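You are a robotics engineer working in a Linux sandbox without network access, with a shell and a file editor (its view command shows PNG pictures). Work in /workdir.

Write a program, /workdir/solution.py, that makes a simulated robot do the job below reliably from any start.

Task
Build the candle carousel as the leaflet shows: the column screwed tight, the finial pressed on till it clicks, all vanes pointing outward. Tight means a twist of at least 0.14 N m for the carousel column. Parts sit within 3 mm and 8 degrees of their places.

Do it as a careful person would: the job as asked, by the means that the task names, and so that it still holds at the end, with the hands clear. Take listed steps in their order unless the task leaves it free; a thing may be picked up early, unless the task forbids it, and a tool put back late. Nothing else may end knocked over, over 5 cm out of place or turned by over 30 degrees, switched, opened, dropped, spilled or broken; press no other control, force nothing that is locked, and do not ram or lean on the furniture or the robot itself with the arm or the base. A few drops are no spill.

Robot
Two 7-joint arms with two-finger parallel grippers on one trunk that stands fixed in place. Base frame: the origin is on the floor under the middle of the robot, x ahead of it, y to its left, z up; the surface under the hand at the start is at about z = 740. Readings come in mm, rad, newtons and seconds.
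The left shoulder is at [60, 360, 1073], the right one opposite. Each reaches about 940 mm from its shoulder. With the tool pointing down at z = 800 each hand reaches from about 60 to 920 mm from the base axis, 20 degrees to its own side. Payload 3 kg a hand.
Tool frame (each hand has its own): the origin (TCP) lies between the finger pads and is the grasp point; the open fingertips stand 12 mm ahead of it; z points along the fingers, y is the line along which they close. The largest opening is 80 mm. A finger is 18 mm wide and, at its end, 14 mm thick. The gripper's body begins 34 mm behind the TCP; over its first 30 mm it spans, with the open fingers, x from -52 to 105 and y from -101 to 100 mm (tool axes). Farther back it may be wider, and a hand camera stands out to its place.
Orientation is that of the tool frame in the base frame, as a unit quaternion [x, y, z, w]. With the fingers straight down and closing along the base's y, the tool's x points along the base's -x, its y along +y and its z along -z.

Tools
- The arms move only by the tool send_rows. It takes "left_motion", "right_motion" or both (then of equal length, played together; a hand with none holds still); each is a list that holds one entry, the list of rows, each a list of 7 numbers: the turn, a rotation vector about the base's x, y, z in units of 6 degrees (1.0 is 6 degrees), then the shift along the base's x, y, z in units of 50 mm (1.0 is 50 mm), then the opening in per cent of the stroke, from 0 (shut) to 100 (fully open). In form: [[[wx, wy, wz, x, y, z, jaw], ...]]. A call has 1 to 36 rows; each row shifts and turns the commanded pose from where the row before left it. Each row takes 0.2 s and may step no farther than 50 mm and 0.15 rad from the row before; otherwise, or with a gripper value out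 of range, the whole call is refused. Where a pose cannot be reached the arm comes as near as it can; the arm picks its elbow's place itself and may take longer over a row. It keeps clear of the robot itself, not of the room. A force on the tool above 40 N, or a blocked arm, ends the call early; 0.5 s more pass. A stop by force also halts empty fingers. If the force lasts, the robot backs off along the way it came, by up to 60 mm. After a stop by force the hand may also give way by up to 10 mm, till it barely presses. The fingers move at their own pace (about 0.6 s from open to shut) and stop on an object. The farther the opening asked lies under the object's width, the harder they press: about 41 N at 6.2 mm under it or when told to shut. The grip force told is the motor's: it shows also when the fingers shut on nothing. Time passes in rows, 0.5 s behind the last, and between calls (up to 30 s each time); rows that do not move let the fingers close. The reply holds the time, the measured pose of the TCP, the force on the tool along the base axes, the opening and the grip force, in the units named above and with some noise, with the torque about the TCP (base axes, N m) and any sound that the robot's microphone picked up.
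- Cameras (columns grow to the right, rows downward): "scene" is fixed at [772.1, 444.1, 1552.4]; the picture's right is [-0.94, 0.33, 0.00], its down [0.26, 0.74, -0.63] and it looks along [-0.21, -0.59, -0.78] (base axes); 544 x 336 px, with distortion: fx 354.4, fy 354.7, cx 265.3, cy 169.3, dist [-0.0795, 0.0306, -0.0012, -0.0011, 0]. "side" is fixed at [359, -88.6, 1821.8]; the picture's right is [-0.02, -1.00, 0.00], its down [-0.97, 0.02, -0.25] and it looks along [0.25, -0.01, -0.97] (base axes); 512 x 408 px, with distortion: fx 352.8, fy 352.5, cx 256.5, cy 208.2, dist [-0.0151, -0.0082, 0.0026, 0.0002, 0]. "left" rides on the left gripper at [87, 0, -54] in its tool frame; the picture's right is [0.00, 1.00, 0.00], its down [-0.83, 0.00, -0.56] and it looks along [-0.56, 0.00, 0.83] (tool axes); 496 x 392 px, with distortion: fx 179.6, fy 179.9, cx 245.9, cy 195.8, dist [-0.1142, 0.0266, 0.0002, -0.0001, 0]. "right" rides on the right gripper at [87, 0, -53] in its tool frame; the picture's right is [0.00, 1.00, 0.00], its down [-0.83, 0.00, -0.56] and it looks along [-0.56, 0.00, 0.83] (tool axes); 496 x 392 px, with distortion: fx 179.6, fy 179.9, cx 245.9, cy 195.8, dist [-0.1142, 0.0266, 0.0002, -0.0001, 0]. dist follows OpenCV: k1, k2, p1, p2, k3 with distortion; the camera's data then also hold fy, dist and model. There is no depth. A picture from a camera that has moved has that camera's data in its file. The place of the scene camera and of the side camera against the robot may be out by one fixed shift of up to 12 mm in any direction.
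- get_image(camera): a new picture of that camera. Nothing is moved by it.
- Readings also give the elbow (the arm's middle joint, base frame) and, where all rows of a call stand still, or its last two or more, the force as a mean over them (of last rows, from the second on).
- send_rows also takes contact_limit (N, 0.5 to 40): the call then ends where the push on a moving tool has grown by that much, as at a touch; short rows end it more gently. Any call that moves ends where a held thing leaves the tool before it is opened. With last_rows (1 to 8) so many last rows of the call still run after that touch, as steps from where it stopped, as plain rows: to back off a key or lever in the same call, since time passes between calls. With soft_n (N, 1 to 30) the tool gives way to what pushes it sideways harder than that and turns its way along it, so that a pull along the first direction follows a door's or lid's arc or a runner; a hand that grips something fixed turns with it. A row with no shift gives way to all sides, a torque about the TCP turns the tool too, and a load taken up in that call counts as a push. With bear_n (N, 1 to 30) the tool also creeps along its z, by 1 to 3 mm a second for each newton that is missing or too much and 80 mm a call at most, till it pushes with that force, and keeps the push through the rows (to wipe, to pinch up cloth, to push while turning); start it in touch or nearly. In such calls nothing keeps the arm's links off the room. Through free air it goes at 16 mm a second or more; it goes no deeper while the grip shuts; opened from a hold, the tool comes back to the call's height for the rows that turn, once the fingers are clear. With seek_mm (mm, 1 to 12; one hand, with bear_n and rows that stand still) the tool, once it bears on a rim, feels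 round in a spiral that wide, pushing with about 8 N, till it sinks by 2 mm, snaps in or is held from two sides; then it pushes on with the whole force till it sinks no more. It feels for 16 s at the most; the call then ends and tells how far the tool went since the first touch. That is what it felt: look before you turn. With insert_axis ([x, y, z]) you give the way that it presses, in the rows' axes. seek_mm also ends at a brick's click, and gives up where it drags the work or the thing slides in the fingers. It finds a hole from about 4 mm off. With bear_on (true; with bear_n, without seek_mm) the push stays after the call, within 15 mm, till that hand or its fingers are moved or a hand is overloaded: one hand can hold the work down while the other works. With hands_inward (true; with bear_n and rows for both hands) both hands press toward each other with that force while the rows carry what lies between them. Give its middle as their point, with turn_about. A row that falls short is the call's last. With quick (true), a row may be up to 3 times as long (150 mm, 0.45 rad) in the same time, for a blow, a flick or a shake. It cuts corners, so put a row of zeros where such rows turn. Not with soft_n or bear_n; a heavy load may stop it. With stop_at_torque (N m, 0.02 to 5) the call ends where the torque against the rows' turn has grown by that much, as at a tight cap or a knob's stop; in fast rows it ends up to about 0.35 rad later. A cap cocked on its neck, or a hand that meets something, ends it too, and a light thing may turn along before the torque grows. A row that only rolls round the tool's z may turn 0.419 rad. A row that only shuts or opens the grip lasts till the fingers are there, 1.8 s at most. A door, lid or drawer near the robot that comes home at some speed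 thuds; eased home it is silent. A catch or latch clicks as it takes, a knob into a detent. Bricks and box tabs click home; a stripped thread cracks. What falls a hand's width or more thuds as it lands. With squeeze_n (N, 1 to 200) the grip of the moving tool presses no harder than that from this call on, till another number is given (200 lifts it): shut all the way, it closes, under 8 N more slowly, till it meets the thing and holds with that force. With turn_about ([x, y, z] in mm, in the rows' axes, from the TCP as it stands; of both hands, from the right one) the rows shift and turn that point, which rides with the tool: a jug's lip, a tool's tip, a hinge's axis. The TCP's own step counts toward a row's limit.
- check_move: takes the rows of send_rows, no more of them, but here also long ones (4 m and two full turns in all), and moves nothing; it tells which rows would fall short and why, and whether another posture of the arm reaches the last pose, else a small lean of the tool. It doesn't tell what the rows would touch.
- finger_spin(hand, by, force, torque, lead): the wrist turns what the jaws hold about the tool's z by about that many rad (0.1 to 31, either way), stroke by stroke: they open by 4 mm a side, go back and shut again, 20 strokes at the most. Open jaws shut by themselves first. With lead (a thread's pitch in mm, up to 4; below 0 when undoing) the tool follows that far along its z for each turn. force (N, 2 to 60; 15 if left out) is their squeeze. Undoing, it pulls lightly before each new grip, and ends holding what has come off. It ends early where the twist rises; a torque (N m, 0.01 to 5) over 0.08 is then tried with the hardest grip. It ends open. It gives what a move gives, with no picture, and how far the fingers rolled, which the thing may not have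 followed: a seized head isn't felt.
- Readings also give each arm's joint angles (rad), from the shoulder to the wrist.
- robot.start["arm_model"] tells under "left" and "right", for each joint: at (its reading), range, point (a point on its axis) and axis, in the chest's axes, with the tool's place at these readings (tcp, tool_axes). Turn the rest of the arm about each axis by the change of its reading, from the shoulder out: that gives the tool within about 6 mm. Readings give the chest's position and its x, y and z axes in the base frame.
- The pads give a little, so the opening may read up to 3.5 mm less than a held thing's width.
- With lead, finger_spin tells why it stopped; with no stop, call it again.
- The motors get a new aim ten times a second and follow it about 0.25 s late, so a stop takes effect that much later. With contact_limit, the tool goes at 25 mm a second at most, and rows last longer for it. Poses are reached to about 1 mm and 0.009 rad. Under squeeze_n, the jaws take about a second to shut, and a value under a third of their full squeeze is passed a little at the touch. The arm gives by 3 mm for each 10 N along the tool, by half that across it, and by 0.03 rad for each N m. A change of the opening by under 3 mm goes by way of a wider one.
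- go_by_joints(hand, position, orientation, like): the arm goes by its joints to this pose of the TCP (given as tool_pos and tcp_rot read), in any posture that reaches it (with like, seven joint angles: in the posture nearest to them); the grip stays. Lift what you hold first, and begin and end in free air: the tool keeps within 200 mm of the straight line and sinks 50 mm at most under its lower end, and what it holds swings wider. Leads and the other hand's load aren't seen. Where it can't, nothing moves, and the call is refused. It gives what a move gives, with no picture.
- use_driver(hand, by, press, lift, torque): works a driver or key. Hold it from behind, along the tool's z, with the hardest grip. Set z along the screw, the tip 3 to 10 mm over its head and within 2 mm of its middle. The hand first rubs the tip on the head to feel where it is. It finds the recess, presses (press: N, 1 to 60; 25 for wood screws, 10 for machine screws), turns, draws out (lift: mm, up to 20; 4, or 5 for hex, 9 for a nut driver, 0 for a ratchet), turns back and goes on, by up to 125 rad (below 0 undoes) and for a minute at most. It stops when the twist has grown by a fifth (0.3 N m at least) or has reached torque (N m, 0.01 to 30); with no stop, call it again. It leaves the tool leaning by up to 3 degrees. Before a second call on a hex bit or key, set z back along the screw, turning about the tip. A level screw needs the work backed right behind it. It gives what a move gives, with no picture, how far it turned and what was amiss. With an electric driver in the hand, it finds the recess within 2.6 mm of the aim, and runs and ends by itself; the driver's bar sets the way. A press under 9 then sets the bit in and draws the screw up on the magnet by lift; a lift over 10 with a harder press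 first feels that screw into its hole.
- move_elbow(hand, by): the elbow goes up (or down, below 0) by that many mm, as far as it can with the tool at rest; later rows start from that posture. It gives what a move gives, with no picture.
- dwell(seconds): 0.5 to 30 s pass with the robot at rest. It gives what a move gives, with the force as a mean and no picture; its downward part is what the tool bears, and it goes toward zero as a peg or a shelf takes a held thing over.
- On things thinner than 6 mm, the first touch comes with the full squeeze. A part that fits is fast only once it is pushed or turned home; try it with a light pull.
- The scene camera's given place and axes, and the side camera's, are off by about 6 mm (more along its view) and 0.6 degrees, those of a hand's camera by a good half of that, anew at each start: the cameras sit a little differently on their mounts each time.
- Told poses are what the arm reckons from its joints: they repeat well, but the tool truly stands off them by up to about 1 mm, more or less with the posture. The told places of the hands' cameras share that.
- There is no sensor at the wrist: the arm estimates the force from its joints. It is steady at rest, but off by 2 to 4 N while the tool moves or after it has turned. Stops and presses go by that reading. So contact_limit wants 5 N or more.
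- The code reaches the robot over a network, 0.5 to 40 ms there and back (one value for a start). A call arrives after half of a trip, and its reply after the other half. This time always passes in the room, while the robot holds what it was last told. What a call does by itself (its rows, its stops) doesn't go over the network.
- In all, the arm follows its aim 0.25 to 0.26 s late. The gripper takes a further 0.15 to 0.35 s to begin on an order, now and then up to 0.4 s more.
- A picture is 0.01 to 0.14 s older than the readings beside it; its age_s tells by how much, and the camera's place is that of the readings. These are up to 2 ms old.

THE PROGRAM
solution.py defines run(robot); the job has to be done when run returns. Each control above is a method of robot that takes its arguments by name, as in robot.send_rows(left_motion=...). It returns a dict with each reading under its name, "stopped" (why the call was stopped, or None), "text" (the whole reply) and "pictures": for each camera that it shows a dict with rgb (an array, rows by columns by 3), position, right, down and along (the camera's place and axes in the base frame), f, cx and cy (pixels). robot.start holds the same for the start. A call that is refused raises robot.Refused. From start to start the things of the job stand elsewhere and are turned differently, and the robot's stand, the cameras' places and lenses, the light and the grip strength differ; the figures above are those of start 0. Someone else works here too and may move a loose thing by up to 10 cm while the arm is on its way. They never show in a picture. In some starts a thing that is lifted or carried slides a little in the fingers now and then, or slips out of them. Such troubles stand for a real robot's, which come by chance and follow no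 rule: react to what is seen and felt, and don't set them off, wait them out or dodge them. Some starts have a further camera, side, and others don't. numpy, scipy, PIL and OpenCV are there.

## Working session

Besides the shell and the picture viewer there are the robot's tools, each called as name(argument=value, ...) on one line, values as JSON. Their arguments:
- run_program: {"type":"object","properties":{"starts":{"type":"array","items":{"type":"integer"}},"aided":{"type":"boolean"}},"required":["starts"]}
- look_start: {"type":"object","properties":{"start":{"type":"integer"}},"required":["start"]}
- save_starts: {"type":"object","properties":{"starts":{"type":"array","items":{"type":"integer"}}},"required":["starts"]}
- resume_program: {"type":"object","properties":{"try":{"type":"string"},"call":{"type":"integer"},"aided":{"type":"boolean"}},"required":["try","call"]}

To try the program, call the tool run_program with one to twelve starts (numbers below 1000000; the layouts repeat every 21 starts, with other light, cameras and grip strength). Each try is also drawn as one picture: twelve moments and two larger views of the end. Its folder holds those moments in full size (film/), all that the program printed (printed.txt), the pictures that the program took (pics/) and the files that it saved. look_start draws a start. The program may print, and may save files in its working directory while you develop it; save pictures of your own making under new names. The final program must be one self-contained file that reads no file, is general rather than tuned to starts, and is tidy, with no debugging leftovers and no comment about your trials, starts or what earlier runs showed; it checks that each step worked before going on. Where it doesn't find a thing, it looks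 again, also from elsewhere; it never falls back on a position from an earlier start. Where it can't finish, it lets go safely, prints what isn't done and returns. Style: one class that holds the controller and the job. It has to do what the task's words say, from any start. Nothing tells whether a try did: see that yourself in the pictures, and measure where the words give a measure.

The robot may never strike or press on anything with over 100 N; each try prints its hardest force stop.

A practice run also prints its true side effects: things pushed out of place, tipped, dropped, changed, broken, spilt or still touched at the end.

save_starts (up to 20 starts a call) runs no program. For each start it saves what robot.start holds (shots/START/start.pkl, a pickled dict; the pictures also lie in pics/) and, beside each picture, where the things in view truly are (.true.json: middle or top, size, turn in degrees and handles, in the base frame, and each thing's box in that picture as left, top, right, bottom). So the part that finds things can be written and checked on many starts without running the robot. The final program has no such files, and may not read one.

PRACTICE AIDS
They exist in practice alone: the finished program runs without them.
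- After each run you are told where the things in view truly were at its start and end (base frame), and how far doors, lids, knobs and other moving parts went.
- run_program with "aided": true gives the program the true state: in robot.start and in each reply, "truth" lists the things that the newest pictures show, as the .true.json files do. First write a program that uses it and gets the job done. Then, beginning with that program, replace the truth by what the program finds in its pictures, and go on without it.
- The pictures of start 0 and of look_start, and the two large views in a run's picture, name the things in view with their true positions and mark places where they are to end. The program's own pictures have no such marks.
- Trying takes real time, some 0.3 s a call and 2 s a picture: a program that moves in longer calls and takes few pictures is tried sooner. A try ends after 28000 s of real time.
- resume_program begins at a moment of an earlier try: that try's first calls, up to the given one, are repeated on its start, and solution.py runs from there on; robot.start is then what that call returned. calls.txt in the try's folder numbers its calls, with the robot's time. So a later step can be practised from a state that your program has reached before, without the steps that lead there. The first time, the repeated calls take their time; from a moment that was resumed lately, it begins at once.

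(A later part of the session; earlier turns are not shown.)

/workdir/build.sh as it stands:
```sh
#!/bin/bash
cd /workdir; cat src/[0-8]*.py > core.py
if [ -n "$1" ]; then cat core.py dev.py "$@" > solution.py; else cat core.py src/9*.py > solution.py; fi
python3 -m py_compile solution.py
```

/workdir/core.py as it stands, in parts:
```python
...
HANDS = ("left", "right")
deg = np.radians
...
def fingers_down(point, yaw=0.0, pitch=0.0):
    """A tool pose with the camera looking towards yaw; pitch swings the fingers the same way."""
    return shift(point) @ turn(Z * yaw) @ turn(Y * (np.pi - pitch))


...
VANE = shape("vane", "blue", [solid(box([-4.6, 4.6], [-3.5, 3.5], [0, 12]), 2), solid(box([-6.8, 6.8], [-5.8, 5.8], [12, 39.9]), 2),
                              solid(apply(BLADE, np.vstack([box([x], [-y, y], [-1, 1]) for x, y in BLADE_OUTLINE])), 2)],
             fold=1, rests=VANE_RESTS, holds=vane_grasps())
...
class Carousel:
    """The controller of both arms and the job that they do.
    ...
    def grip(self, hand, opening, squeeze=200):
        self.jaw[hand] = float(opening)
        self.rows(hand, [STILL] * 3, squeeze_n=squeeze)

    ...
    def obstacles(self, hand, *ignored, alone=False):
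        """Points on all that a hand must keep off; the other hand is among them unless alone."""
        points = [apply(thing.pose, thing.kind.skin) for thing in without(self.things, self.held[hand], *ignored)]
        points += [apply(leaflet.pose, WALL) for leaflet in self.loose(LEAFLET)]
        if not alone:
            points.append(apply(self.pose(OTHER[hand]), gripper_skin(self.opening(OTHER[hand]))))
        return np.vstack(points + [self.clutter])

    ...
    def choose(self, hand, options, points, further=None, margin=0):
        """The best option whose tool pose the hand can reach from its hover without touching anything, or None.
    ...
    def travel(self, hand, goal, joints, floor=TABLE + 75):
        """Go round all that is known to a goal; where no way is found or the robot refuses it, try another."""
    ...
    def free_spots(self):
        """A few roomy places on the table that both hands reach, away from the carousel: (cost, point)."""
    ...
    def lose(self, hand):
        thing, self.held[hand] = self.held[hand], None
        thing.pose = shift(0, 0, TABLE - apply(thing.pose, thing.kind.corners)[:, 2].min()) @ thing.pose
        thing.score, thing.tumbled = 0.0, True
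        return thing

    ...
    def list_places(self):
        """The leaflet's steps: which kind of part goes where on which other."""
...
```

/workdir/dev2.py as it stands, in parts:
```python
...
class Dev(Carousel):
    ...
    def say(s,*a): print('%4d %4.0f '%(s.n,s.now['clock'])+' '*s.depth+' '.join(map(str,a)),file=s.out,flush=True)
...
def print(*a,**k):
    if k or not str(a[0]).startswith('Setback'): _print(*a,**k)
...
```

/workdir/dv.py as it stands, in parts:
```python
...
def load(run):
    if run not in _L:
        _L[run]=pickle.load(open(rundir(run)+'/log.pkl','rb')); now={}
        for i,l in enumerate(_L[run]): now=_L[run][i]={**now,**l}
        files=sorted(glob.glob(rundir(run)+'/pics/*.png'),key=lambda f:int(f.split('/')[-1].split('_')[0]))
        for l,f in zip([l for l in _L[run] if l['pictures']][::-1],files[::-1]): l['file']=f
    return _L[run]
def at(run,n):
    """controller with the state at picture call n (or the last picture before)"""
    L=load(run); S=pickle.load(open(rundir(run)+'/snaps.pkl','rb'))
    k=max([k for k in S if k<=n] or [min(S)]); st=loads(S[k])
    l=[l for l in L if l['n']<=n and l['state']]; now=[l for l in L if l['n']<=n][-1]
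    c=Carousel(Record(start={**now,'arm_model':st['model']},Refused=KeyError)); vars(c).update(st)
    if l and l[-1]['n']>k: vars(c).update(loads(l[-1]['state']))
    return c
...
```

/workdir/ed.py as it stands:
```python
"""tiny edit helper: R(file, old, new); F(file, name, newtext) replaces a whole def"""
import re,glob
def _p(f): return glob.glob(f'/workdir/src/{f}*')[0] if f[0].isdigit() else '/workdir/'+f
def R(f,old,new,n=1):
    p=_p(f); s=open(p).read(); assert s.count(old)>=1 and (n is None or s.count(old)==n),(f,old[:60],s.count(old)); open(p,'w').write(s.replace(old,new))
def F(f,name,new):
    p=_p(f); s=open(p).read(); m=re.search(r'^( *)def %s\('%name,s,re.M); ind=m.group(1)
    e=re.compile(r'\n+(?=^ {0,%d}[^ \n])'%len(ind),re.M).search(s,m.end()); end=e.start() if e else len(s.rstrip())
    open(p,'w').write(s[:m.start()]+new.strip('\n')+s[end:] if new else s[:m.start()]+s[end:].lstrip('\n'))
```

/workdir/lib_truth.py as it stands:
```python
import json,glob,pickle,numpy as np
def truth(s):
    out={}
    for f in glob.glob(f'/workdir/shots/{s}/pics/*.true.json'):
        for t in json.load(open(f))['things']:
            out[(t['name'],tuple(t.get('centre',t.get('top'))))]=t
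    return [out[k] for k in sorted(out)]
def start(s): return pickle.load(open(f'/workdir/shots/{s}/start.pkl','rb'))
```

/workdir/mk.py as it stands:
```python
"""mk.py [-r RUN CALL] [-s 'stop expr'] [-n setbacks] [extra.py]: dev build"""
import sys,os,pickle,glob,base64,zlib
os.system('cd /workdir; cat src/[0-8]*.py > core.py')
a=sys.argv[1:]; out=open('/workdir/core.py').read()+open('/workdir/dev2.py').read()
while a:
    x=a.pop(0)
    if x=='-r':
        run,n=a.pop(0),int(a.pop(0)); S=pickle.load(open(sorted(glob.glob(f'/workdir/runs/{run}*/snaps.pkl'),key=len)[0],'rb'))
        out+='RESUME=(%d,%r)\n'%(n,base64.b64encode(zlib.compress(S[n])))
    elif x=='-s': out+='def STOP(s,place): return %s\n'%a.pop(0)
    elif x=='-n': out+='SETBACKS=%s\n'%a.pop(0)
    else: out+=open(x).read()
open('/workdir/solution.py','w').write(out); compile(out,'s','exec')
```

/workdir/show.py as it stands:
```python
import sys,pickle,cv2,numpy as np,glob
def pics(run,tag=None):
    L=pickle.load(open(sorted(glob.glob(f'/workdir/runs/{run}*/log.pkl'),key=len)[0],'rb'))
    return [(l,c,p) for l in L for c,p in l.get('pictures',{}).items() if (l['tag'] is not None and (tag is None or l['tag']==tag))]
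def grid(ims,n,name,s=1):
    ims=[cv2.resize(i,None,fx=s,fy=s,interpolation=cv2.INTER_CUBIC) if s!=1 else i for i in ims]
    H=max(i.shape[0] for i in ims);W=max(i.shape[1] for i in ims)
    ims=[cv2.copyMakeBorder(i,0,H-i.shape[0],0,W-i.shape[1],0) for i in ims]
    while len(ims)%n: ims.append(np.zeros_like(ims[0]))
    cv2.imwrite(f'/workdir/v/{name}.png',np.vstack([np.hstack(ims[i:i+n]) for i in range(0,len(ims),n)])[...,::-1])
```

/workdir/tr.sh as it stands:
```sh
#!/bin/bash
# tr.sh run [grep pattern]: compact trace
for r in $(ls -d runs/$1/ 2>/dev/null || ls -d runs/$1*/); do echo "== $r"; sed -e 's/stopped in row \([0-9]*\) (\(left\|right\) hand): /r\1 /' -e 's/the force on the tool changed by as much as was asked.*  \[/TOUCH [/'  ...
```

run_program(starts=[4,8,12,25,29,19], aided=true)

```text
start 4: the program ran to its end; ended at 245 s after 220 calls; force stops 0; side effects: carousel finial is still touched; picture: runs/025_start4/film.png
truly, at the start (base frame, mm): carousel base middle [687.0, -200.0, 758.0], turned -90.0 degrees; tealight holder middle [528.0, -136.0, 746.0], turned 155.0 degrees; tall tealight middle [818.0, -116.0, 749.0], turned -19.0 degrees; tealight holder middle [494.0, -228.0, 746.0], turned 31.0 degrees; tall tealight middle [716.0, -32.0, 749.0], turned 9.0 degrees; tealight holder middle [597.0, 35.0, 746.0], turned -138.0 degrees; tall tealight middle [737.0, 98.0, 749.0], turned -97.0 degrees; vane hub middle [627.0, -365.0, 762.0], turned -89.0 degrees; blue vane middle [804.0, -635.0, 751.0], turned -102.0 degrees; blue vane middle [828.0, -336.0, 751.0], turned -32.0 degrees; blue vane middle [928.0, -472.0, 751.0], turned -22.0 degrees; blue vane middle [429.0, -525.0, 751.0], turned 146.0 degrees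; blue vane middle [536.0, -666.0, 751.0], turned -179.0 degrees; blue vane middle [814.0, -499.0, 765.0], turned -88.0 degrees; carousel column middle [533.0, -347.0, 811.0], turned -30.0 degrees; red finial middle [472.0, -366.0, 758.0], turned -54.0 degrees
truly, at the end (base frame, mm): carousel base middle [686.0, -201.0, 758.0], turned -111.0 degrees; tealight holder middle [528.0, -136.0, 746.0], turned 155.0 degrees; tall tealight middle [818.0, -116.0, 749.0], turned -19.0 degrees; tealight holder middle [494.0, -228.0, 746.0], turned 31.0 degrees; tall tealight middle [716.0, -32.0, 749.0], turned 9.0 degrees; tealight holder middle [597.0, 35.0, 746.0], turned -138.0 degrees; tall tealight middle [737.0, 98.0, 749.0], turned -97.0 degrees; vane hub middle [687.0, -201.0, 903.0], turned -111.0 degrees; blue vane middle [804.0, -635.0, 751.0], turned -102.0 degrees; blue vane middle [828.0, -336.0, 751.0], turned -32.0 degrees; blue vane middle [928.0, -472.0, 751.0], turned -22.0 degrees; blue vane middle [429.0, -525.0, 751.0], turned 146.0 degrees; blue vane middle [536.0, -666.0, 751.0], turned -179.0 degrees; blue vane middle [814.0, -499.0, 765.0], turned -88.0 degrees; carousel column middle [686.0, -201.0, 835.0], turned -60.0 degrees; red finial middle [472.0, -366.0, 784.0], turned -54.0 degrees
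Traceback (most recent call last):
  File "solution.py", line 2102, in run
    try: s.build()
         ~~~~~~~^^
  File "solution.py", line 1986, in build
    self.work()
    ~~~~~~~~~^^
  File "solution.py", line 1975, in work
    self.mount(place)
    ~~~~~~~~~~^^^^^^^
  File "solution.py", line 2076, in f
    r=inner(s,*a,**k)
  File "solution.py", line 1942, in mount
    self.insert(hand, place)
    ~~~~~~~~~~~^^^^^^^^^^^^^
  File "solution.py", line 2134, in _insert
    o=s.choose(hand,opts,s.obstacles(hand)); s.travel(hand,o.tool,o.joints)
                                                           ^^^^^^
AttributeError: 'NoneType' object has no attribute 'tool'

start 8: the program ran to its end; ended at 227 s after 186 calls; force stops 0; side effects: carousel finial is still touched; picture: runs/025_start8/film.png
truly, at the start (base frame, mm): carousel base middle [774.0, -52.0, 758.0], turned 176.0 degrees; tealight holder middle [530.0, 15.0, 746.0], turned 20.0 degrees; tall tealight middle [636.0, 45.0, 749.0], turned -180.0 degrees; tealight holder middle [830.0, 92.0, 746.0], turned -179.0 degrees; tall tealight middle [529.0, 191.0, 749.0], turned -67.0 degrees; tealight holder middle [506.0, -130.0, 746.0], turned -111.0 degrees; tall tealight middle [688.0, 192.0, 749.0], turned 147.0 degrees; vane hub middle [619.0, -285.0, 762.0], turned -87.0 degrees; blue vane middle [623.0, -399.0, 751.0], turned -138.0 degrees; blue vane middle [653.0, -166.0, 751.0], turned -95.0 degrees; blue vane middle [697.0, -585.0, 751.0], turned 66.0 degrees; blue vane middle [925.0, -497.0, 751.0], turned -52.0 degrees; blue vane middle [813.0, -475.0, 757.0], turned 46.0 degrees; blue vane middle [628.0, -565.0, 751.0], turned -92.0 degrees; carousel column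 middle [430.0, -222.0, 811.0], turned -171.0 degrees; red finial middle [499.0, -364.0, 758.0], turned -176.0 degrees
truly, at the end (base frame, mm): carousel base middle [773.0, -53.0, 758.0], turned 174.0 degrees; tealight holder middle [530.0, 15.0, 746.0], turned 20.0 degrees; tall tealight middle [636.0, 45.0, 749.0], turned -180.0 degrees; tealight holder middle [830.0, 92.0, 746.0], turned -179.0 degrees; tall tealight middle [529.0, 191.0, 749.0], turned -67.0 degrees; tealight holder middle [506.0, -130.0, 746.0], turned -111.0 degrees; tall tealight middle [688.0, 192.0, 749.0], turned 147.0 degrees; vane hub middle [774.0, -53.0, 903.0], turned -66.0 degrees; blue vane middle [623.0, -399.0, 751.0], turned -138.0 degrees; blue vane middle [653.0, -166.0, 751.0], turned -95.0 degrees; blue vane middle [697.0, -585.0, 751.0], turned 66.0 degrees; blue vane middle [925.0, -497.0, 751.0], turned -52.0 degrees; blue vane middle [813.0, -475.0, 757.0], turned 46.0 degrees; blue vane middle [628.0, -565.0, 751.0], turned -92.0 degrees; carousel column middle [773.0, -53.0, 835.0], turned -170.0 degrees; red finial middle [498.0, -364.0, 783.0], turned -176.0 degrees
Traceback (most recent call last):
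  File "solution.py", line 2102, in run
    try: s.build()
         ~~~~~~~^^
  File "solution.py", line 1986, in build
    self.work()
    ~~~~~~~~~^^
  File "solution.py", line 1975, in work
    self.mount(place)
    ~~~~~~~~~~^^^^^^^
  File "solution.py", line 2076, in f
    r=inner(s,*a,**k)
  File "solution.py", line 1942, in mount
    self.insert(hand, place)
    ~~~~~~~~~~~^^^^^^^^^^^^^
  File "solution.py", line 2134, in _insert
    o=s.choose(hand,opts,s.obstacles(hand)); s.travel(hand,o.tool,o.joints)
                                                           ^^^^^^
AttributeError: 'NoneType' object has no attribute 'tool'

start 12: the program ran to its end; ended at 316 s after 250 calls; force stops 0; side effects: carousel finial is still touched; picture: runs/025_start12/film.png
truly, at the start (base frame, mm): carousel base middle [652.0, -123.0, 758.0], turned -92.0 degrees; tealight holder middle [600.0, 20.0, 746.0], turned -150.0 degrees; tall tealight middle [744.0, 26.0, 749.0], turned 25.0 degrees; tealight holder middle [480.0, -110.0, 746.0], turned -16.0 degrees; tall tealight middle [816.0, -11.0, 749.0], turned 23.0 degrees; tealight holder middle [864.0, 92.0, 746.0], turned -129.0 degrees; tall tealight middle [740.0, 205.0, 749.0], turned 145.0 degrees; vane hub middle [623.0, -298.0, 762.0], turned -170.0 degrees; blue vane middle [391.0, -297.0, 751.0], turned -155.0 degrees; blue vane middle [772.0, -341.0, 765.0], turned -90.0 degrees; blue vane middle [815.0, -135.0, 751.0], turned -130.0 degrees; blue vane middle [661.0, -540.0, 751.0], turned -49.0 degrees; blue vane middle [505.0, -344.0, 751.0], turned 136.0 degrees; blue vane middle [920.0, -494.0, 751.0], turned -126.0 degrees; carousel column middle [570.0, -464.0, 811.0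], turned 147.0 degrees; red finial middle [563.0, -530.0, 758.0], turned 82.0 degrees
truly, at the end (base frame, mm): carousel base middle [651.0, -123.0, 758.0], turned -100.0 degrees; tealight holder middle [600.0, 20.0, 746.0], turned -150.0 degrees; tall tealight middle [744.0, 26.0, 749.0], turned 25.0 degrees; tealight holder middle [480.0, -110.0, 746.0], turned -16.0 degrees; tall tealight middle [816.0, -11.0, 749.0], turned 23.0 degrees; tealight holder middle [864.0, 92.0, 746.0], turned -129.0 degrees; tall tealight middle [740.0, 205.0, 749.0], turned 145.0 degrees; vane hub middle [651.0, -123.0, 903.0], turned -173.0 degrees; blue vane middle [391.0, -297.0, 751.0], turned -155.0 degrees; blue vane middle [772.0, -341.0, 765.0], turned -90.0 degrees; blue vane middle [815.0, -135.0, 751.0], turned -130.0 degrees; blue vane middle [661.0, -540.0, 751.0], turned -49.0 degrees; blue vane middle [505.0, -344.0, 751.0], turned 136.0 degrees; blue vane middle [968.0, -402.0, 752.0], turned -62.0 degrees; carousel column middle [651.0, -123.0, 835.0], turned 137.0 degrees; red finial middle [563.0, -530.0, 783.0], turned 83.0 degrees
Traceback (most recent call last):
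  File "solution.py", line 2102, in run
    try: s.build()
         ~~~~~~~^^
  File "solution.py", line 1986, in build
    self.work()
    ~~~~~~~~~^^
  File "solution.py", line 1975, in work
    self.mount(place)
    ~~~~~~~~~~^^^^^^^
  File "solution.py", line 2076, in f
    r=inner(s,*a,**k)
  File "solution.py", line 1942, in mount
    self.insert(hand, place)
    ~~~~~~~~~~~^^^^^^^^^^^^^
  File "solution.py", line 2134, in _insert
    o=s.choose(hand,opts,s.obstacles(hand)); s.travel(hand,o.tool,o.joints)
                                                           ^^^^^^
AttributeError: 'NoneType' object has no attribute 'tool'

start 25: the program ran to its end; ended at 344 s after 269 calls; force stops 0; side effects: carousel finial is still touched; picture: runs/025_start25/film.png
truly, at the start (base frame, mm): carousel base middle [687.0, -200.0, 758.0], turned -90.0 degrees; tealight holder middle [528.0, -136.0, 746.0], turned 155.0 degrees; tall tealight middle [818.0, -116.0, 749.0], turned -19.0 degrees; tealight holder middle [494.0, -228.0, 746.0], turned 31.0 degrees; tall tealight middle [716.0, -32.0, 749.0], turned 9.0 degrees; tealight holder middle [597.0, 35.0, 746.0], turned -138.0 degrees; tall tealight middle [737.0, 98.0, 749.0], turned -97.0 degrees; vane hub middle [627.0, -365.0, 762.0], turned -89.0 degrees; blue vane middle [804.0, -635.0, 751.0], turned -102.0 degrees; blue vane middle [828.0, -336.0, 751.0], turned -32.0 degrees; blue vane middle [928.0, -472.0, 751.0], turned -22.0 degrees; blue vane middle [429.0, -525.0, 751.0], turned 146.0 degrees; blue vane middle [536.0, -666.0, 751.0], turned -179.0 degrees; blue vane middle [814.0, -499.0, 765.0], turned -88.0 degrees; carousel column middle [533.0, -347.0, 811.0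], turned -30.0 degrees; red finial middle [472.0, -366.0, 758.0], turned -54.0 degrees
truly, at the end (base frame, mm): carousel base middle [686.0, -198.0, 758.0], turned -94.0 degrees; tealight holder middle [528.0, -136.0, 746.0], turned 155.0 degrees; tall tealight middle [818.0, -116.0, 749.0], turned -19.0 degrees; tealight holder middle [494.0, -228.0, 746.0], turned 31.0 degrees; tall tealight middle [716.0, -32.0, 749.0], turned 9.0 degrees; tealight holder middle [597.0, 35.0, 746.0], turned -138.0 degrees; tall tealight middle [737.0, 98.0, 749.0], turned -97.0 degrees; vane hub middle [686.0, -198.0, 903.0], turned -94.0 degrees; blue vane middle [804.0, -635.0, 751.0], turned -102.0 degrees; blue vane middle [828.0, -336.0, 751.0], turned -32.0 degrees; blue vane middle [932.0, -472.0, 751.0], turned 4.0 degrees; blue vane middle [429.0, -525.0, 751.0], turned 146.0 degrees; blue vane middle [536.0, -666.0, 751.0], turned -179.0 degrees; blue vane middle [814.0, -499.0, 765.0], turned -88.0 degrees; carousel column middle [686.0, -198.0, 835.0], turned -26.0 degrees; red finial middle [472.0, -366.0, 783.0], turned -54.0 degrees
Traceback (most recent call last):
  File "solution.py", line 2102, in run
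    try: s.build()
         ~~~~~~~^^
  File "solution.py", line 1986, in build
    self.work()
    ~~~~~~~~~^^
  File "solution.py", line 1975, in work
    self.mount(place)
    ~~~~~~~~~~^^^^^^^
  File "solution.py", line 2076, in f
    r=inner(s,*a,**k)
  File "solution.py", line 1942, in mount
    self.insert(hand, place)
    ~~~~~~~~~~~^^^^^^^^^^^^^
  File "solution.py", line 2134, in _insert
    o=s.choose(hand,opts,s.obstacles(hand)); s.travel(hand,o.tool,o.joints)
                                                           ^^^^^^
AttributeError: 'NoneType' object has no attribute 'tool'

start 29: the program ran to its end; ended at 249 s after 198 calls; force stops 0; side effects: carousel finial is still touched; picture: runs/025_start29/film.png
truly, at the start (base frame, mm): carousel base middle [774.0, -52.0, 758.0], turned 176.0 degrees; tealight holder middle [530.0, 15.0, 746.0], turned 20.0 degrees; tall tealight middle [636.0, 45.0, 749.0], turned -180.0 degrees; tealight holder middle [830.0, 92.0, 746.0], turned -179.0 degrees; tall tealight middle [529.0, 191.0, 749.0], turned -67.0 degrees; tealight holder middle [506.0, -130.0, 746.0], turned -111.0 degrees; tall tealight middle [688.0, 192.0, 749.0], turned 147.0 degrees; vane hub middle [619.0, -285.0, 762.0], turned -87.0 degrees; blue vane middle [623.0, -399.0, 751.0], turned -138.0 degrees; blue vane middle [653.0, -166.0, 751.0], turned -95.0 degrees; blue vane middle [697.0, -585.0, 751.0], turned 66.0 degrees; blue vane middle [925.0, -497.0, 751.0], turned -52.0 degrees; blue vane middle [813.0, -475.0, 757.0], turned 46.0 degrees; blue vane middle [628.0, -565.0, 751.0], turned -92.0 degrees; carousel column middle [430.0, -222.0, 811.0], turned -171.0 degrees; red finial middle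 [499.0, -364.0, 758.0], turned -176.0 degrees
truly, at the end (base frame, mm): carousel base middle [773.0, -53.0, 758.0], turned 159.0 degrees; tealight holder middle [530.0, 15.0, 746.0], turned 20.0 degrees; tall tealight middle [636.0, 45.0, 749.0], turned -180.0 degrees; tealight holder middle [830.0, 92.0, 746.0], turned -179.0 degrees; tall tealight middle [529.0, 191.0, 749.0], turned -67.0 degrees; tealight holder middle [506.0, -130.0, 746.0], turned -111.0 degrees; tall tealight middle [688.0, 192.0, 749.0], turned 147.0 degrees; vane hub middle [773.0, -54.0, 903.0], turned -67.0 degrees; blue vane middle [623.0, -399.0, 751.0], turned -138.0 degrees; blue vane middle [653.0, -166.0, 751.0], turned -95.0 degrees; blue vane middle [697.0, -585.0, 751.0], turned 66.0 degrees; blue vane middle [925.0, -497.0, 751.0], turned -52.0 degrees; blue vane middle [813.0, -475.0, 757.0], turned 46.0 degrees; blue vane middle [628.0, -565.0, 751.0], turned -92.0 degrees; carousel column middle [773.0, -53.0, 835.0], turned 163.0 degrees; red finial middle [499.0, -364.0, 784.0], turned -177.0 degrees
Traceback (most recent call last):
  File "solution.py", line 2102, in run
    try: s.build()
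         ~~~~~~~^^
  File "solution.py", line 1986, in build
    self.work()
    ~~~~~~~~~^^
  File "solution.py", line 1975, in work
    self.mount(place)
    ~~~~~~~~~~^^^^^^^
  File "solution.py", line 2076, in f
    r=inner(s,*a,**k)
  File "solution.py", line 1942, in mount
    self.insert(hand, place)
    ~~~~~~~~~~~^^^^^^^^^^^^^
  File "solution.py", line 2134, in _insert
    o=s.choose(hand,opts,s.obstacles(hand)); s.travel(hand,o.tool,o.joints)
                                                           ^^^^^^
AttributeError: 'NoneType' object has no attribute 'tool'

start 19: the program ran to its end; ended at 274 s after 235 calls; force stops 0; side effects: carousel finial is still touched; picture: runs/025_start19/film.png
truly, at the start (base frame, mm): carousel base middle [687.0, -150.0, 758.0], turned -90.0 degrees; tealight holder middle [493.0, -67.0, 746.0], turned 153.0 degrees; tall tealight middle [792.0, 18.0, 749.0], turned 53.0 degrees; tealight holder middle [798.0, 136.0, 746.0], turned 90.0 degrees; tall tealight middle [705.0, 15.0, 749.0], turned 52.0 degrees; tealight holder middle [514.0, -141.0, 746.0], turned 84.0 degrees; tall tealight middle [688.0, 122.0, 749.0], turned -139.0 degrees; vane hub middle [521.0, -274.0, 762.0], turned -14.0 degrees; blue vane middle [829.0, -154.0, 751.0], turned -119.0 degrees; blue vane middle [748.0, -329.0, 765.0], turned -92.0 degrees; blue vane middle [784.0, -536.0, 751.0], turned -31.0 degrees; blue vane middle [491.0, -390.0, 751.0], turned 176.0 degrees; blue vane middle [583.0, -532.0, 751.0], turned -179.0 degrees; blue vane middle [893.0, -492.0, 751.0], turned -79.0 degrees; carousel column middle [588.0, -395.0, 811.0], turned -21.0 degrees; red finial middle [604.0, -298.0, 758.0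], turned 73.0 degrees
truly, at the end (base frame, mm): carousel base middle [686.0, -151.0, 758.0], turned -99.0 degrees; tealight holder middle [493.0, -67.0, 746.0], turned 153.0 degrees; tall tealight middle [792.0, 18.0, 749.0], turned 53.0 degrees; tealight holder middle [798.0, 136.0, 746.0], turned 90.0 degrees; tall tealight middle [705.0, 15.0, 749.0], turned 52.0 degrees; tealight holder middle [514.0, -141.0, 746.0], turned 84.0 degrees; tall tealight middle [688.0, 122.0, 749.0], turned -139.0 degrees; vane hub middle [686.0, -150.0, 903.0], turned -38.0 degrees; blue vane middle [829.0, -154.0, 751.0], turned -119.0 degrees; blue vane middle [748.0, -329.0, 765.0], turned -92.0 degrees; blue vane middle [784.0, -536.0, 751.0], turned -31.0 degrees; blue vane middle [491.0, -390.0, 751.0], turned 176.0 degrees; blue vane middle [583.0, -532.0, 751.0], turned -179.0 degrees; blue vane middle [893.0, -492.0, 751.0], turned -79.0 degrees; carousel column middle [686.0, -151.0, 835.0], turned -20.0 degrees; red finial middle [605.0, -298.0, 784.0], turned 73.0 degrees
Traceback (most recent call last):
  File "solution.py", line 2102, in run
    try: s.build()
         ~~~~~~~^^
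  File "solution.py", line 1986, in build
    self.work()
    ~~~~~~~~~^^
  File "solution.py", line 1975, in work
    self.mount(place)
    ~~~~~~~~~~^^^^^^^
  File "solution.py", line 2076, in f
    r=inner(s,*a,**k)
  File "solution.py", line 1942, in mount
    self.insert(hand, place)
    ~~~~~~~~~~~^^^^^^^^^^^^^
  File "solution.py", line 2134, in _insert
    o=s.choose(hand,opts,s.obstacles(hand)); s.travel(hand,o.tool,o.joints)
                                                           ^^^^^^
AttributeError: 'NoneType' object has no attribute 'tool'
```

```bash
cd /workdir && for s in 4 8 12 25 29 19; do echo == $s; ./tr.sh 025_start$s . 190 | awk '/mount/{exit} {print}' | tail -n +3; done
```

```text
== 4
  16 21 locate base 3 0.90/0.94 moved [-0.2 -0.1 0. ] err [-1. -0.5 -0.1] tilt 0/0
  16 21 vane[827 -336 751] 0.71 vane[536 -666 751] 0.84 vane[429 -526 751] 0.86 vane[813 -500 765] 0.90 vane[803 -636 751] 0.76 vane[927 -472 751] 0.82
== 8
  16 22 locate base 3 0.89/0.94 moved [0.1 0.3 0. ] err [-0.4 -0. 0.1] tilt 0/0
  16 22 vane[697 -585 751] 0.89 vane[652 -167 751] 0.81 vane[923 -497 751] 0.78 vane[623 -399 751] 0.88 vane[628 -565 751] 0.87 vane[812 -476 757] 0.92T
== 12
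  17 24 locate base 3 0.90/0.91 moved [0. -0.1 0.1] err [-0.5 -0.6 0.3] tilt 0/0
  17 24 vane[391 -297 751] 0.86 vane[814 -135 751] 0.76 vane[919 -495 751] 0.75 vane[772 -342 765] 0.83 vane[661 -540 751] 0.82 vane[505 -345 751] 0.87
  17 24 search vane[919 -495 751]
  21 41 -> vane[919 -495 751] 2 0.85 err [-0.8 -0.8 -0.4] tilt 90/90
  21 41 set_aside vane[919 -495 751]
  21 41 take right vane[919 -495 751] (array([61., -12., 20.]), 14, 23)5.9
  24 48 locate vane 1 0.82/0.82 moved [-0.1 0.2 -0. ] err [-0.8 -0.5 -0.4] tilt 90/90
  28 52 locate vane 2 0.79/0.77 moved [0.5 -0.1 -0. ] err [-0.3 -0.7 -0.4] tilt 90/90
  32 58 LIFTED 1.5 [([902.0, -487.0, 774.0], -88.0, 99)]
  36 64 aside True
  36 64 search vane[918 -495 752]
  41 71 -> vane[900 -488 751] 2 0.79 err [-0.4 -0.7 -0.3] tilt 90/90
  41 71 [([901.0, -487.0, 751.0], -87.0, 90)]
  41 71 draw_near vane[900 -488 751]
  46 83 drag True
  46 83 search vane[900 -488 751]
  54 100 -> vane[968 -403 751] 3 0.72 err [-0.3 -0.7 -1.2] tilt 90/90
  54 100 [([968.0, -402.0, 752.0], -62.0, 90)]
== 25
  16 22 locate base 3 0.91/0.93 moved [-0.1 0.2 0. ] err [0.6 -0.4 -0. ] tilt 0/0
  16 22 vane[929 -473 751] 0.81 vane[828 -337 751] 0.73 vane[536 -667 751] 0.81 vane[804 -637 751] 0.76 vane[814 -501 765] 0.89 vane[430 -526 751] 0.82
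  16 22 search vane[929 -473 751]
  20 41 -> vane[929 -473 751] 2 0.84 err [1.3 -0.6 -0.1] tilt 89/90
  20 41 set_aside vane[929 -473 751]
  20 41 take right vane[929 -473 751] (array([24., -13., 22.]), 21, 27)10.9
  25 54 locate vane 1 0.88/0.88 moved [-0.5 -0.7 0. ] err [0.8 -1.3 -0. ] tilt 90/90
  29 59 locate vane 2 0.83/0.79 moved [-0.1 -0.2 0.2] err [0.7 -1.5 0.1] tilt 89/90
  33 66 LIFTED 1.4 [([931.0, -467.0, 775.0], 5.0, 114)]
  36 71 aside True
  36 71 search vane[929 -474 757]
  42 84 -> vane[933 -467 751] 2 0.86 err [1. -1.1 -0.1] tilt 90/90
  42 84 [([932.0, -466.0, 751.0], 12.0, 90)]
  42 84 draw_near vane[933 -467 751]
  49 108 drag True
  49 108 search vane[933 -467 751]
  55 120 -> vane[933 -473 751] 2 0.94 err [0.7 -0.8 0. ] tilt 89/90
  55 120 [([932.0, -472.0, 751.0], 4.0, 90)]
== 29
  16 22 locate base 3 0.88/0.92 moved [0.8 0.5 0. ] err [-0.1 0.9 0.1] tilt 0/0
  16 22 rack[771 -384 749] 0.69 hub[618 -284 762] 0.69 vane[696 -584 751] 0.78 vane[652 -166 751] 0.78 vane[923 -497 751] 0.71 vane[622 -399 751] 0.83 vane[627 -565 751] 0.78 vane[810 -472 7
== 19
  16 22 locate base 3 0.88/0.90 moved [-0. -0.2 0.1] err [-0.3 -0. 0.2] tilt 0/0
  16 22 vane[583 -532 751] 0.80 vane[748 -329 765] 0.82 vane[784 -535 751] 0.82 vane[893 -492 751] 0.75 vane[491 -390 751] 0.84 vane[826 -151 756] 0.63T
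```

```bash
cd /workdir && cat dv.py | head -40; cat > a.py <<'E'
from dv import *
for run,a,b in (('025_start12',41,48),('025_start25',42,50)):
    L=load(run)
    L=L if isinstance(L,list) else L[0]
    for r in L:
        if a<=r['n']<=b:
            print(r['n'],r['control'],{k:v for k,v in r['args'].items() if 'motion' not in k and k not in('like','orientation')},r['right_tool_pos'],r['right_ft_force'],r['stopped'],r.get('heard'),[(x['centre'],x['yaw']) for x in r.get('truth',[]) if x['name']=='blue vane' and x['centre'][0]>860])
E
python3 a.py
```

```text
"""dev viewer: state-restoring access to logged pictures"""
import sys,importlib
exec(open('/workdir/core.py').read()+open('/workdir/dev2.py').read().split('class Dev')[0])
import glob
from show import grid
from lib_truth import truth,start
np.set_printoptions(precision=2, suppress=True, linewidth=170)
def rundir(run): return sorted(glob.glob(f'/workdir/runs/{run}*/log.pkl'),key=len)[0][:-8]
_L={}
def load(run):
    if run not in _L:
        _L[run]=pickle.load(open(rundir(run)+'/log.pkl','rb')); now={}
        for i,l in enumerate(_L[run]): now=_L[run][i]={**now,**l}
        files=sorted(glob.glob(rundir(run)+'/pics/*.png'),key=lambda f:int(f.split('/')[-1].split('_')[0]))
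        for l,f in zip([l for l in _L[run] if l['pictures']][::-1],files[::-1]): l['file']=f
    return _L[run]
def at(run,n):
    """controller with the state at picture call n (or the last picture before)"""
    L=load(run); S=pickle.load(open(rundir(run)+'/snaps.pkl','rb'))
    k=max([k for k in S if k<=n] or [min(S)]); st=loads(S[k])
    l=[l for l in L if l['n']<=n and l['state']]; now=[l for l in L if l['n']<=n][-1]
    c=Carousel(Record(start={**now,'arm_model':st['model']},Refused=KeyError)); vars(c).update(st)
    if l and l[-1]['n']>k: vars(c).update(loads(l[-1]['state']))
    return c
def view(c,run,n):
    l=[l for l in load(run) if l['n']==n][0]; now=c.now; c.now={**now,**l}; (h,p),=l['pictures'].items(); p={**p,'rgb':cv2.imread(l['file'])[...,::-1]}; v=c.develop(h,p); v.log=l; c.now=now; return v
def pictures(run,a=0,b=9999): return [(l['n'],l['tag']) for l in load(run) if l['pictures'] and a<=l['n']<=b]
def draw(c,v,things,box=None,s=1,pad=15,marks=True):
    E=[c.edges(t,v) for t in things]; uv=np.vstack([e.pixels for e in E]+[np.zeros((0,2))]); ol=np.concatenate([e.outline for e in E]+[np.zeros(0,bool)])
    if box is None: box=[0,0,496,392]
    elif isinstance(box,int):
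        m=np.clip(project(v,apply(things[0].pose,things[0].kind.middle)),box,[496-box,392-box]).astype(int); box=[*(m-box),*(m+box)]
    im=cv2.resize(np.uint8(v.rgb*255)[box[1]:box[3],box[0]:box[2]],None,fx=s,fy=s,interpolation=cv2.INTER_CUBIC)
    if marks:
      for p,o in zip((uv-box[:2]+.5)*s-.5,ol): cv2.circle(im,tuple(np.round(p*16).astype(int).tolist()),9 if s<2 else 13,(0,255,0) if o else (255,0,255),-1,cv2.LINE_AA,4)
    return im
def near(c,kind,p): return min([t for t in c.things if t.kind is kind],key=lambda t:norm(t.pose[:2,3]-p[:2]))
def err(t,T):
    p=apply(t.pose,CENTRE[t.kind.name]); C=[x for x in T if x['name']==NAMES.get(t.kind.name)]
    if not C: return p,None
41 get_image {'camera': 'right'} [866.5, -524.5, 860.9] [2.8, 3.4, -2.0] None None [([901.0, -487.0, 751.0], -87.0)]
42 send_rows {'squeeze_n': 200} [866.6, -524.4, 861.1] [2.8, 3.6, -2.5] None None [([901.0, -487.0, 751.0], -87.0)]
43 go_by_joints {'position': [875.196773847554, -464.6590932496608, 791.8856058661266], 'hand': 'right'} [875.8, -464.1, 794.0] [2.3, 4.1, -2.9] None None [([901.0, -487.0, 751.0], -87.0)]
44 send_rows {'contact_limit': 6} [874.7, -464.9, 758.4] [-0.5, -0.9, 0.7] None None [([899.0, -488.0, 749.0], -89.0)]
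45 send_rows {'bear_n': 5, 'insert_axis': [0, 0, -1]} [863.9, -419.4, 754.3] [0.6, -1.0, 1.1] None None [([968.0, -401.0, 756.0], -62.0)]
46 send_rows {} [862.9, -418.5, 781.6] [0.8, 0.8, 0.2] None None [([968.0, -402.0, 752.0], -62.0)]
47 go_by_joints {'position': [849.3729603724153, -517.2205079343058, 859.636073792952], 'hand': 'right'} [849.6, -517.6, 858.9] [0.3, 1.6, -0.3] None None [([968.0, -402.0, 752.0], -62.0)]
48 get_image {'camera': 'right'} [849.6, -517.6, 858.9] [0.3, 1.6, -0.3] None None [([968.0, -402.0, 752.0], -62.0)]
42 get_image {'camera': 'right'} [873.2, -377.8, 912.8] [2.9, 2.7, 8.4] None None [([932.0, -466.0, 751.0], 12.0)]
43 send_rows {'squeeze_n': 200} [873.2, -378.0, 912.8] [2.9, 2.8, 8.7] None None [([932.0, -466.0, 751.0], 12.0)]
44 go_by_joints {'position': [863.4020671677329, -436.5241359595367, 931.8403658445787], 'hand': 'right'} [862.9, -436.3, 931.4] [2.2, 1.6, 2.3] None None [([932.0, -466.0, 751.0], 12.0)]
45 go_by_joints {'position': [849.9282936762476, -477.57389909868215, 969.5481322062509], 'hand': 'right'} [850.2, -477.6, 969.8] [2.3, 0.2, -1.0] None None [([932.0, -466.0, 751.0], 12.0)]
46 go_by_joints {'position': [890.5660580938061, -469.60854068225126, 794.4889844640037], 'hand': 'right'} [891.0, -469.4, 794.3] [1.8, -0.5, 0.6] None None [([932.0, -466.0, 751.0], 12.0)]
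47 send_rows {'contact_limit': 6} [890.8, -470.1, 765.1] [-1.1, 1.6, 2.1] stopped in row 12 (right hand): the force on the tool changed by as much as was asked; the commanded pose now lies on the row's line, as far along as the tool got None [([932.0, -466.0, 750.0], 12.0)]
48 send_rows {'bear_n': 5, 'insert_axis': [0, 0, -1]} [848.2, -463.2, 755.7] [6.8, -0.4, 4.4] None None [([932.0, -472.0, 751.0], 4.0)]
49 send_rows {} [848.1, -462.1, 773.0] [-0.2, 1.7, -1.3] None None [([932.0, -472.0, 751.0], 4.0)]
50 go_by_joints {'position': [829.8461834863489, -466.53922187255546, 853.168414955956], 'hand': 'right'} [829.3, -466.7, 852.6] [-1.1, 0.5, -0.8] None None [([932.0, -472.0, 751.0], 4.0)]
```

```bash
cd /workdir && cat src/10_motion*
```

```text
class Carousel:
    """The controller of both arms and the job that they do.

    A step that goes wrong raises RuntimeError; the job then frees the hands, looks again and goes on.
    """

    def __init__(self, robot):
        self.robot = robot
        self.now = robot.start
        self.model = robot.start["arm_model"]
        self.aim = {hand: self.pose(hand) for hand in HANDS}
        self.jaw = {hand: 80.0 for hand in HANDS}
        self.camera = {hand: CAMERA_MOUNT for hand in HANDS}
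        self.held = {hand: None for hand in HANDS}
        self.busy = {hand: False for hand in HANDS}
        self.random = np.random.default_rng(0)
        self.things = []
        self.places = []
        self.clutter = np.zeros((0, 3))
        self.table = np.zeros((0, 3))
        self.base = Record(kind=BASE, thing=None, on=None)
        self.tight = False
        self.clicked = False
        self.presses = 0
        self.streak = 0

    # ---------------------------------------------------------------- readings

    def pose(self, hand):
        pose = shift(self.now[hand + "_tool_pos"])
        pose[:3, :3] = Rotation.from_quat(self.now[hand + "_tcp_rot"]).as_matrix()
        return pose

    def joints(self, hand):
        return np.array(self.now[hand + "_joint angles"])

    def opening(self, hand):
        return self.now[hand + "_opening"]

    def twist(self, hand):
        """The torque on the tool about its own axis."""
        return self.now[hand + "_wrist_torque"] @ self.pose(hand)[:3, 2]

    def call(self, control, **arguments):
        reply = getattr(self.robot, control)(**arguments)
        self.now = {**self.now, **reply}
        self.clicked |= "snap" in str(reply.get("heard"))
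        for hand, thing in self.held.items():
            if thing:
                thing.pose = self.pose(hand) @ inverse(thing.hold)
        return reply

    def move(self, control, hand, reached, /, **arguments):
        """Make a call that moves a hand; returns whether it ended at the touch or twist that was asked for."""
        stopped = self.call(control, **arguments)["stopped"]
        self.aim[hand] = self.pose(hand) if stopped else reached
        if stopped and "left the tool" in stopped:
            if self.held[hand]:
                raise RuntimeError(f"the {self.lose(hand).kind.name} slipped out")
            if control == "send_rows":
                return False
        if stopped and "asked" not in stopped:
            raise RuntimeError(f"the {hand} hand was stopped: {stopped}")
        return bool(stopped)

    # -------------------------------------------------------------- kinematics

    def forward(self, hand, joints):
        """The tool pose, and a point on each joint's axis with that axis."""
        model = self.model[hand]
        pose = shift(self.now["chest position"])
        points, axes = np.empty((7, 3)), np.empty((7, 3))
        for i, (point, axis, at) in enumerate(zip(model["point"], model["axis"], model["at"])):
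            points[i], axes[i] = apply(pose, point), pose[:3, :3] @ axis
            step = turn(np.multiply(axis, joints[i] - at))
            step[:3, 3] = point - step[:3, :3] @ point
            pose = pose @ step
        tool = shift(model["tcp"])
        tool[:3, :3] = np.transpose(model["tool_axes"])
        return pose @ tool, points, axes

    def shoulder(self, hand):
        return np.add(self.now["chest position"], self.model[hand]["point"][0])

    def solve(self, hand, goal, seed, relax=False):
        """Joint angles near the seed that reach the goal, or None. With relax they shun their limits."""
        low, high = np.transpose(self.model[hand]["range"]) + [[0.1], [-0.1]]
        low[3] = STRAIGHTEST_ELBOW
        joints = np.clip(seed, low, high)
        for step in range(40):
            pose, points, axes = self.forward(hand, joints)
            move, rotation = difference(pose, goal)
            error = np.r_[move / 400, rotation]
            easing = relax and step < 15
            if norm(error) < 1e-3 and not easing:
                return joints
            jacobian = np.c_[np.cross(axes, pose[:3, 3] - points) / 400, axes].T
            pseudo = jacobian.T @ np.linalg.inv(jacobian @ jacobian.T + 1e-3 * np.eye(6))
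            change = pseudo @ error
            if easing:
                push = np.maximum(0, low + 0.4 - joints) - np.maximum(0, joints - high + 0.4)
                wish = push - 0.3 * joints * [0, 0, 1, 0, 0.3, 0, 0]
                change += wish - pseudo @ jacobian @ wish
            joints = np.clip(joints + change * min(1, 0.5 / np.abs(change).max()), low, high)
        return None

    def strain(self, hand, joints):
        """How awkward a posture is, and how far from the present one."""
        low, high = np.transpose(self.model[hand]["range"])
        low[3], low[5] = STRAIGHTEST_ELBOW - 0.25, 0.0
        cramp = np.maximum(0, 0.5 - np.minimum(joints - low, high - joints))
        return 3 * cramp.sum() + 0.5 * abs(joints[2]) + 0.1 * abs(joints[4]) + 0.1 * np.abs(joints - self.joints(hand)).max()

    def postures(self, hand, goal):
        """Joint angles that reach the goal, the most comfortable first."""
        offset = apply(goal, -200 * Z) - self.shoulder(hand)
        swing = heading(offset) * self.model[hand]["axis"][0][2]
        found = [self.solve(hand, goal, np.array([swing, 0.1, 0, 2.0, 0, 1.1, wrist]), relax=True) for wrist in (-2.4, 0.8)]
        return sorted((joints for joints in found if joints is not None), key=lambda joints: self.strain(hand, joints))

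    # ------------------------------------------------------------------ motion

    def rows(self, hand, rows, **options):
        """Play rows of (rotation vector, shift) at the hand's present jaw order."""
        motion = [[*map(float, np.r_[rotation / deg(6), move / 50]), self.jaw[hand] / 0.8] for rotation, move in rows]
        reached = self.aim[hand].copy()
        for rotation, move in rows:
            reached[:3, :3] = turn(rotation)[:3, :3] @ reached[:3, :3]
            reached[:3, 3] += move
        return self.move("send_rows", hand, reached, **{hand + "_motion": [motion]}, **options)

    def line(self, hand, goal, speed=150, **options):
        """Move in a straight line; returns whether a touch ended the move."""
        move, rotation = difference(self.aim[hand], goal)
        count = int(max(1, np.ceil(norm(move) / (speed * 0.2)), np.ceil(norm(rotation) / 0.1)))
        return any(self.rows(hand, [(rotation / count, move / count)] * min(36, count - first), **options)
                   for first in range(0, count, 36))

    def settle(self, hand, goal, speed=60):
        """Move in a straight line, and then take out what the arm stays off its goal."""
        self.line(hand, goal, speed)
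        for _ in range(6):
            move, rotation = difference(self.pose(hand), goal)
            if norm(move[:2]) < 0.5 or norm(move) > 3:
                break
            self.rows(hand, [(0.7 * rotation, 0.7 * move)])
            self.aim[hand] = goal

    def grip(self, hand, opening, squeeze=200):
        self.jaw[hand] = float(opening)
        self.rows(hand, [STILL] * 3, squeeze_n=squeeze)

    def swing(self, hand, goal, joints):
        """Go by the joints, in halves where the way is long, bent or refused; False if even a short way is refused."""
        line = np.linspace(self.aim[hand][:3, 3], goal[:3, 3], 30)
        postures = np.linspace(self.joints(hand), joints, 9)
        poses = [self.forward(hand, posture)[0] for posture in postures]
        sweep = np.abs(postures[-1] - postures[0]).max()
        if sweep < 2.8 and all(norm(line - pose[:3, 3]).min() < 150 and pose[2, 3] > line[:, 2].min() - 35 for pose in poses):
            try:
                self.move("go_by_joints", hand, goal, position=goal[:3, 3].tolist(), like=joints.tolist(),
                          orientation=Rotation.from_matrix(goal[:3, :3]).as_quat().tolist(), hand=hand)
                return True
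            except self.robot.Refused:
                if sweep < 0.3:
                    return False
        return self.swing(hand, poses[4], postures[4]) and self.swing(hand, goal, joints)
```

```bash
cd /workdir && python3 - <<'E'
from ed import *
F('50','draw_near','')
R('60','if any(map(self.set_aside, parts)) or any(map(self.draw_near, parts)):','if any(map(self.set_aside, parts)):')
E
cat > x_drop.py <<'E'
DROPS={'finial':60}
def _places(s):
    Carousel.list_places(s); s.places[:]=[p for p in s.places if p.kind.name not in ('holder','tealight')]; s.pending=dict(DROPS)
Dev.list_places=_places
Dev.audit=lambda s: True
Dev.make_room=lambda s: None
_ins=Dev.insert
def _insert(s,hand,place):
    t=s.held[hand]
    if t.kind.name in s.pending:
        tilt=s.pending.pop(t.kind.name); opts=[]
        for (c,spot),yaw,less,up in itertools.product(s.free_spots(),deg(np.arange(0,360,30)),(0,10,20),(0,40)):
            tool=fingers_down(spot+(t.hold[2,3]*np.cos(deg(tilt))+60+up)*Z,yaw,deg(tilt-less))
            opts.append(Record(tool=tool,hover=tool,opening=80,cost=c+s.random.normal()+less/3+up/20))
        o=s.choose(hand,opts,s.obstacles(hand)); s.travel(hand,o.tool,o.joints)
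        s.lose(hand); s.grip(hand,80); s.say('DROPPED'); raise RuntimeError('injected drop')
    return _ins(s,hand,place)
Dev.insert=_insert
def STOP(s,place): return place.kind is VANE and s.clicked
E
./build.sh; cat > a.py <<'E'
from dv import *
for run in ('025_start4','025_start12'):
    c=at(run,9999); hand=[h for h in HANDS if c.held[h]] or ['right']; hand=hand[0]
    print(hand,c.free_spots())
    for tilt in (75,60,50,40):
        opts=[]
        for (cc,spot),yaw in itertools.product(c.free_spots(),deg(np.arange(0,360,30))):
            tool=fingers_down(spot+(20*np.cos(deg(tilt))+60)*Z,yaw,deg(tilt))
            opts.append(Record(tool=tool,hover=tool,opening=80,cost=cc))
        print(tilt,bool(c.choose(hand,opts,c.obstacles(hand))))
E
python3 a.py
```

```text
right [(np.float64(0.0), array([510.,  90., 740.])), (np.float64(0.3333333333333333), array([490.,  20., 740.])), (np.float64(0.467080055532881), array([510., 160., 740.])), (np.float64(1.029040439240733), array([580., 140., 740.])), (np.float64(1.0753730386214613), array([450., -40., 740.]))]
75 False
60 False
50 True
40 True
right [(np.float64(0.09774519851096955), array([510., 130., 740.])), (np.float64(0.9746492641747124), array([510., 200., 740.])), (np.float64(1.0), array([450.,  90., 740.])), (np.float64(1.1666666666666667), array([440., 160., 740.])), (np.float64(1.257696108522551), array([580., 160., 740.]))]
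75 False
60 False
50 True
40 True
```

```bash
cd /workdir && sed -i 's/deg(tilt-less))/deg(less-tilt))/; s/finial.:60/finial'"'"':70/' x_drop.py && head -1 x_drop.py && sed -i 's/(75,60,50,40)/(-75,-70,-60,-50)/' a.py && python3 a.py | grep -v array; python3 mk.py -n 8 x_drop.py
```

```text
DROPS={'finial':70}
-75 True
-70 True
-60 True
-50 True
-75 True
-70 True
-60 True
-50 True
```

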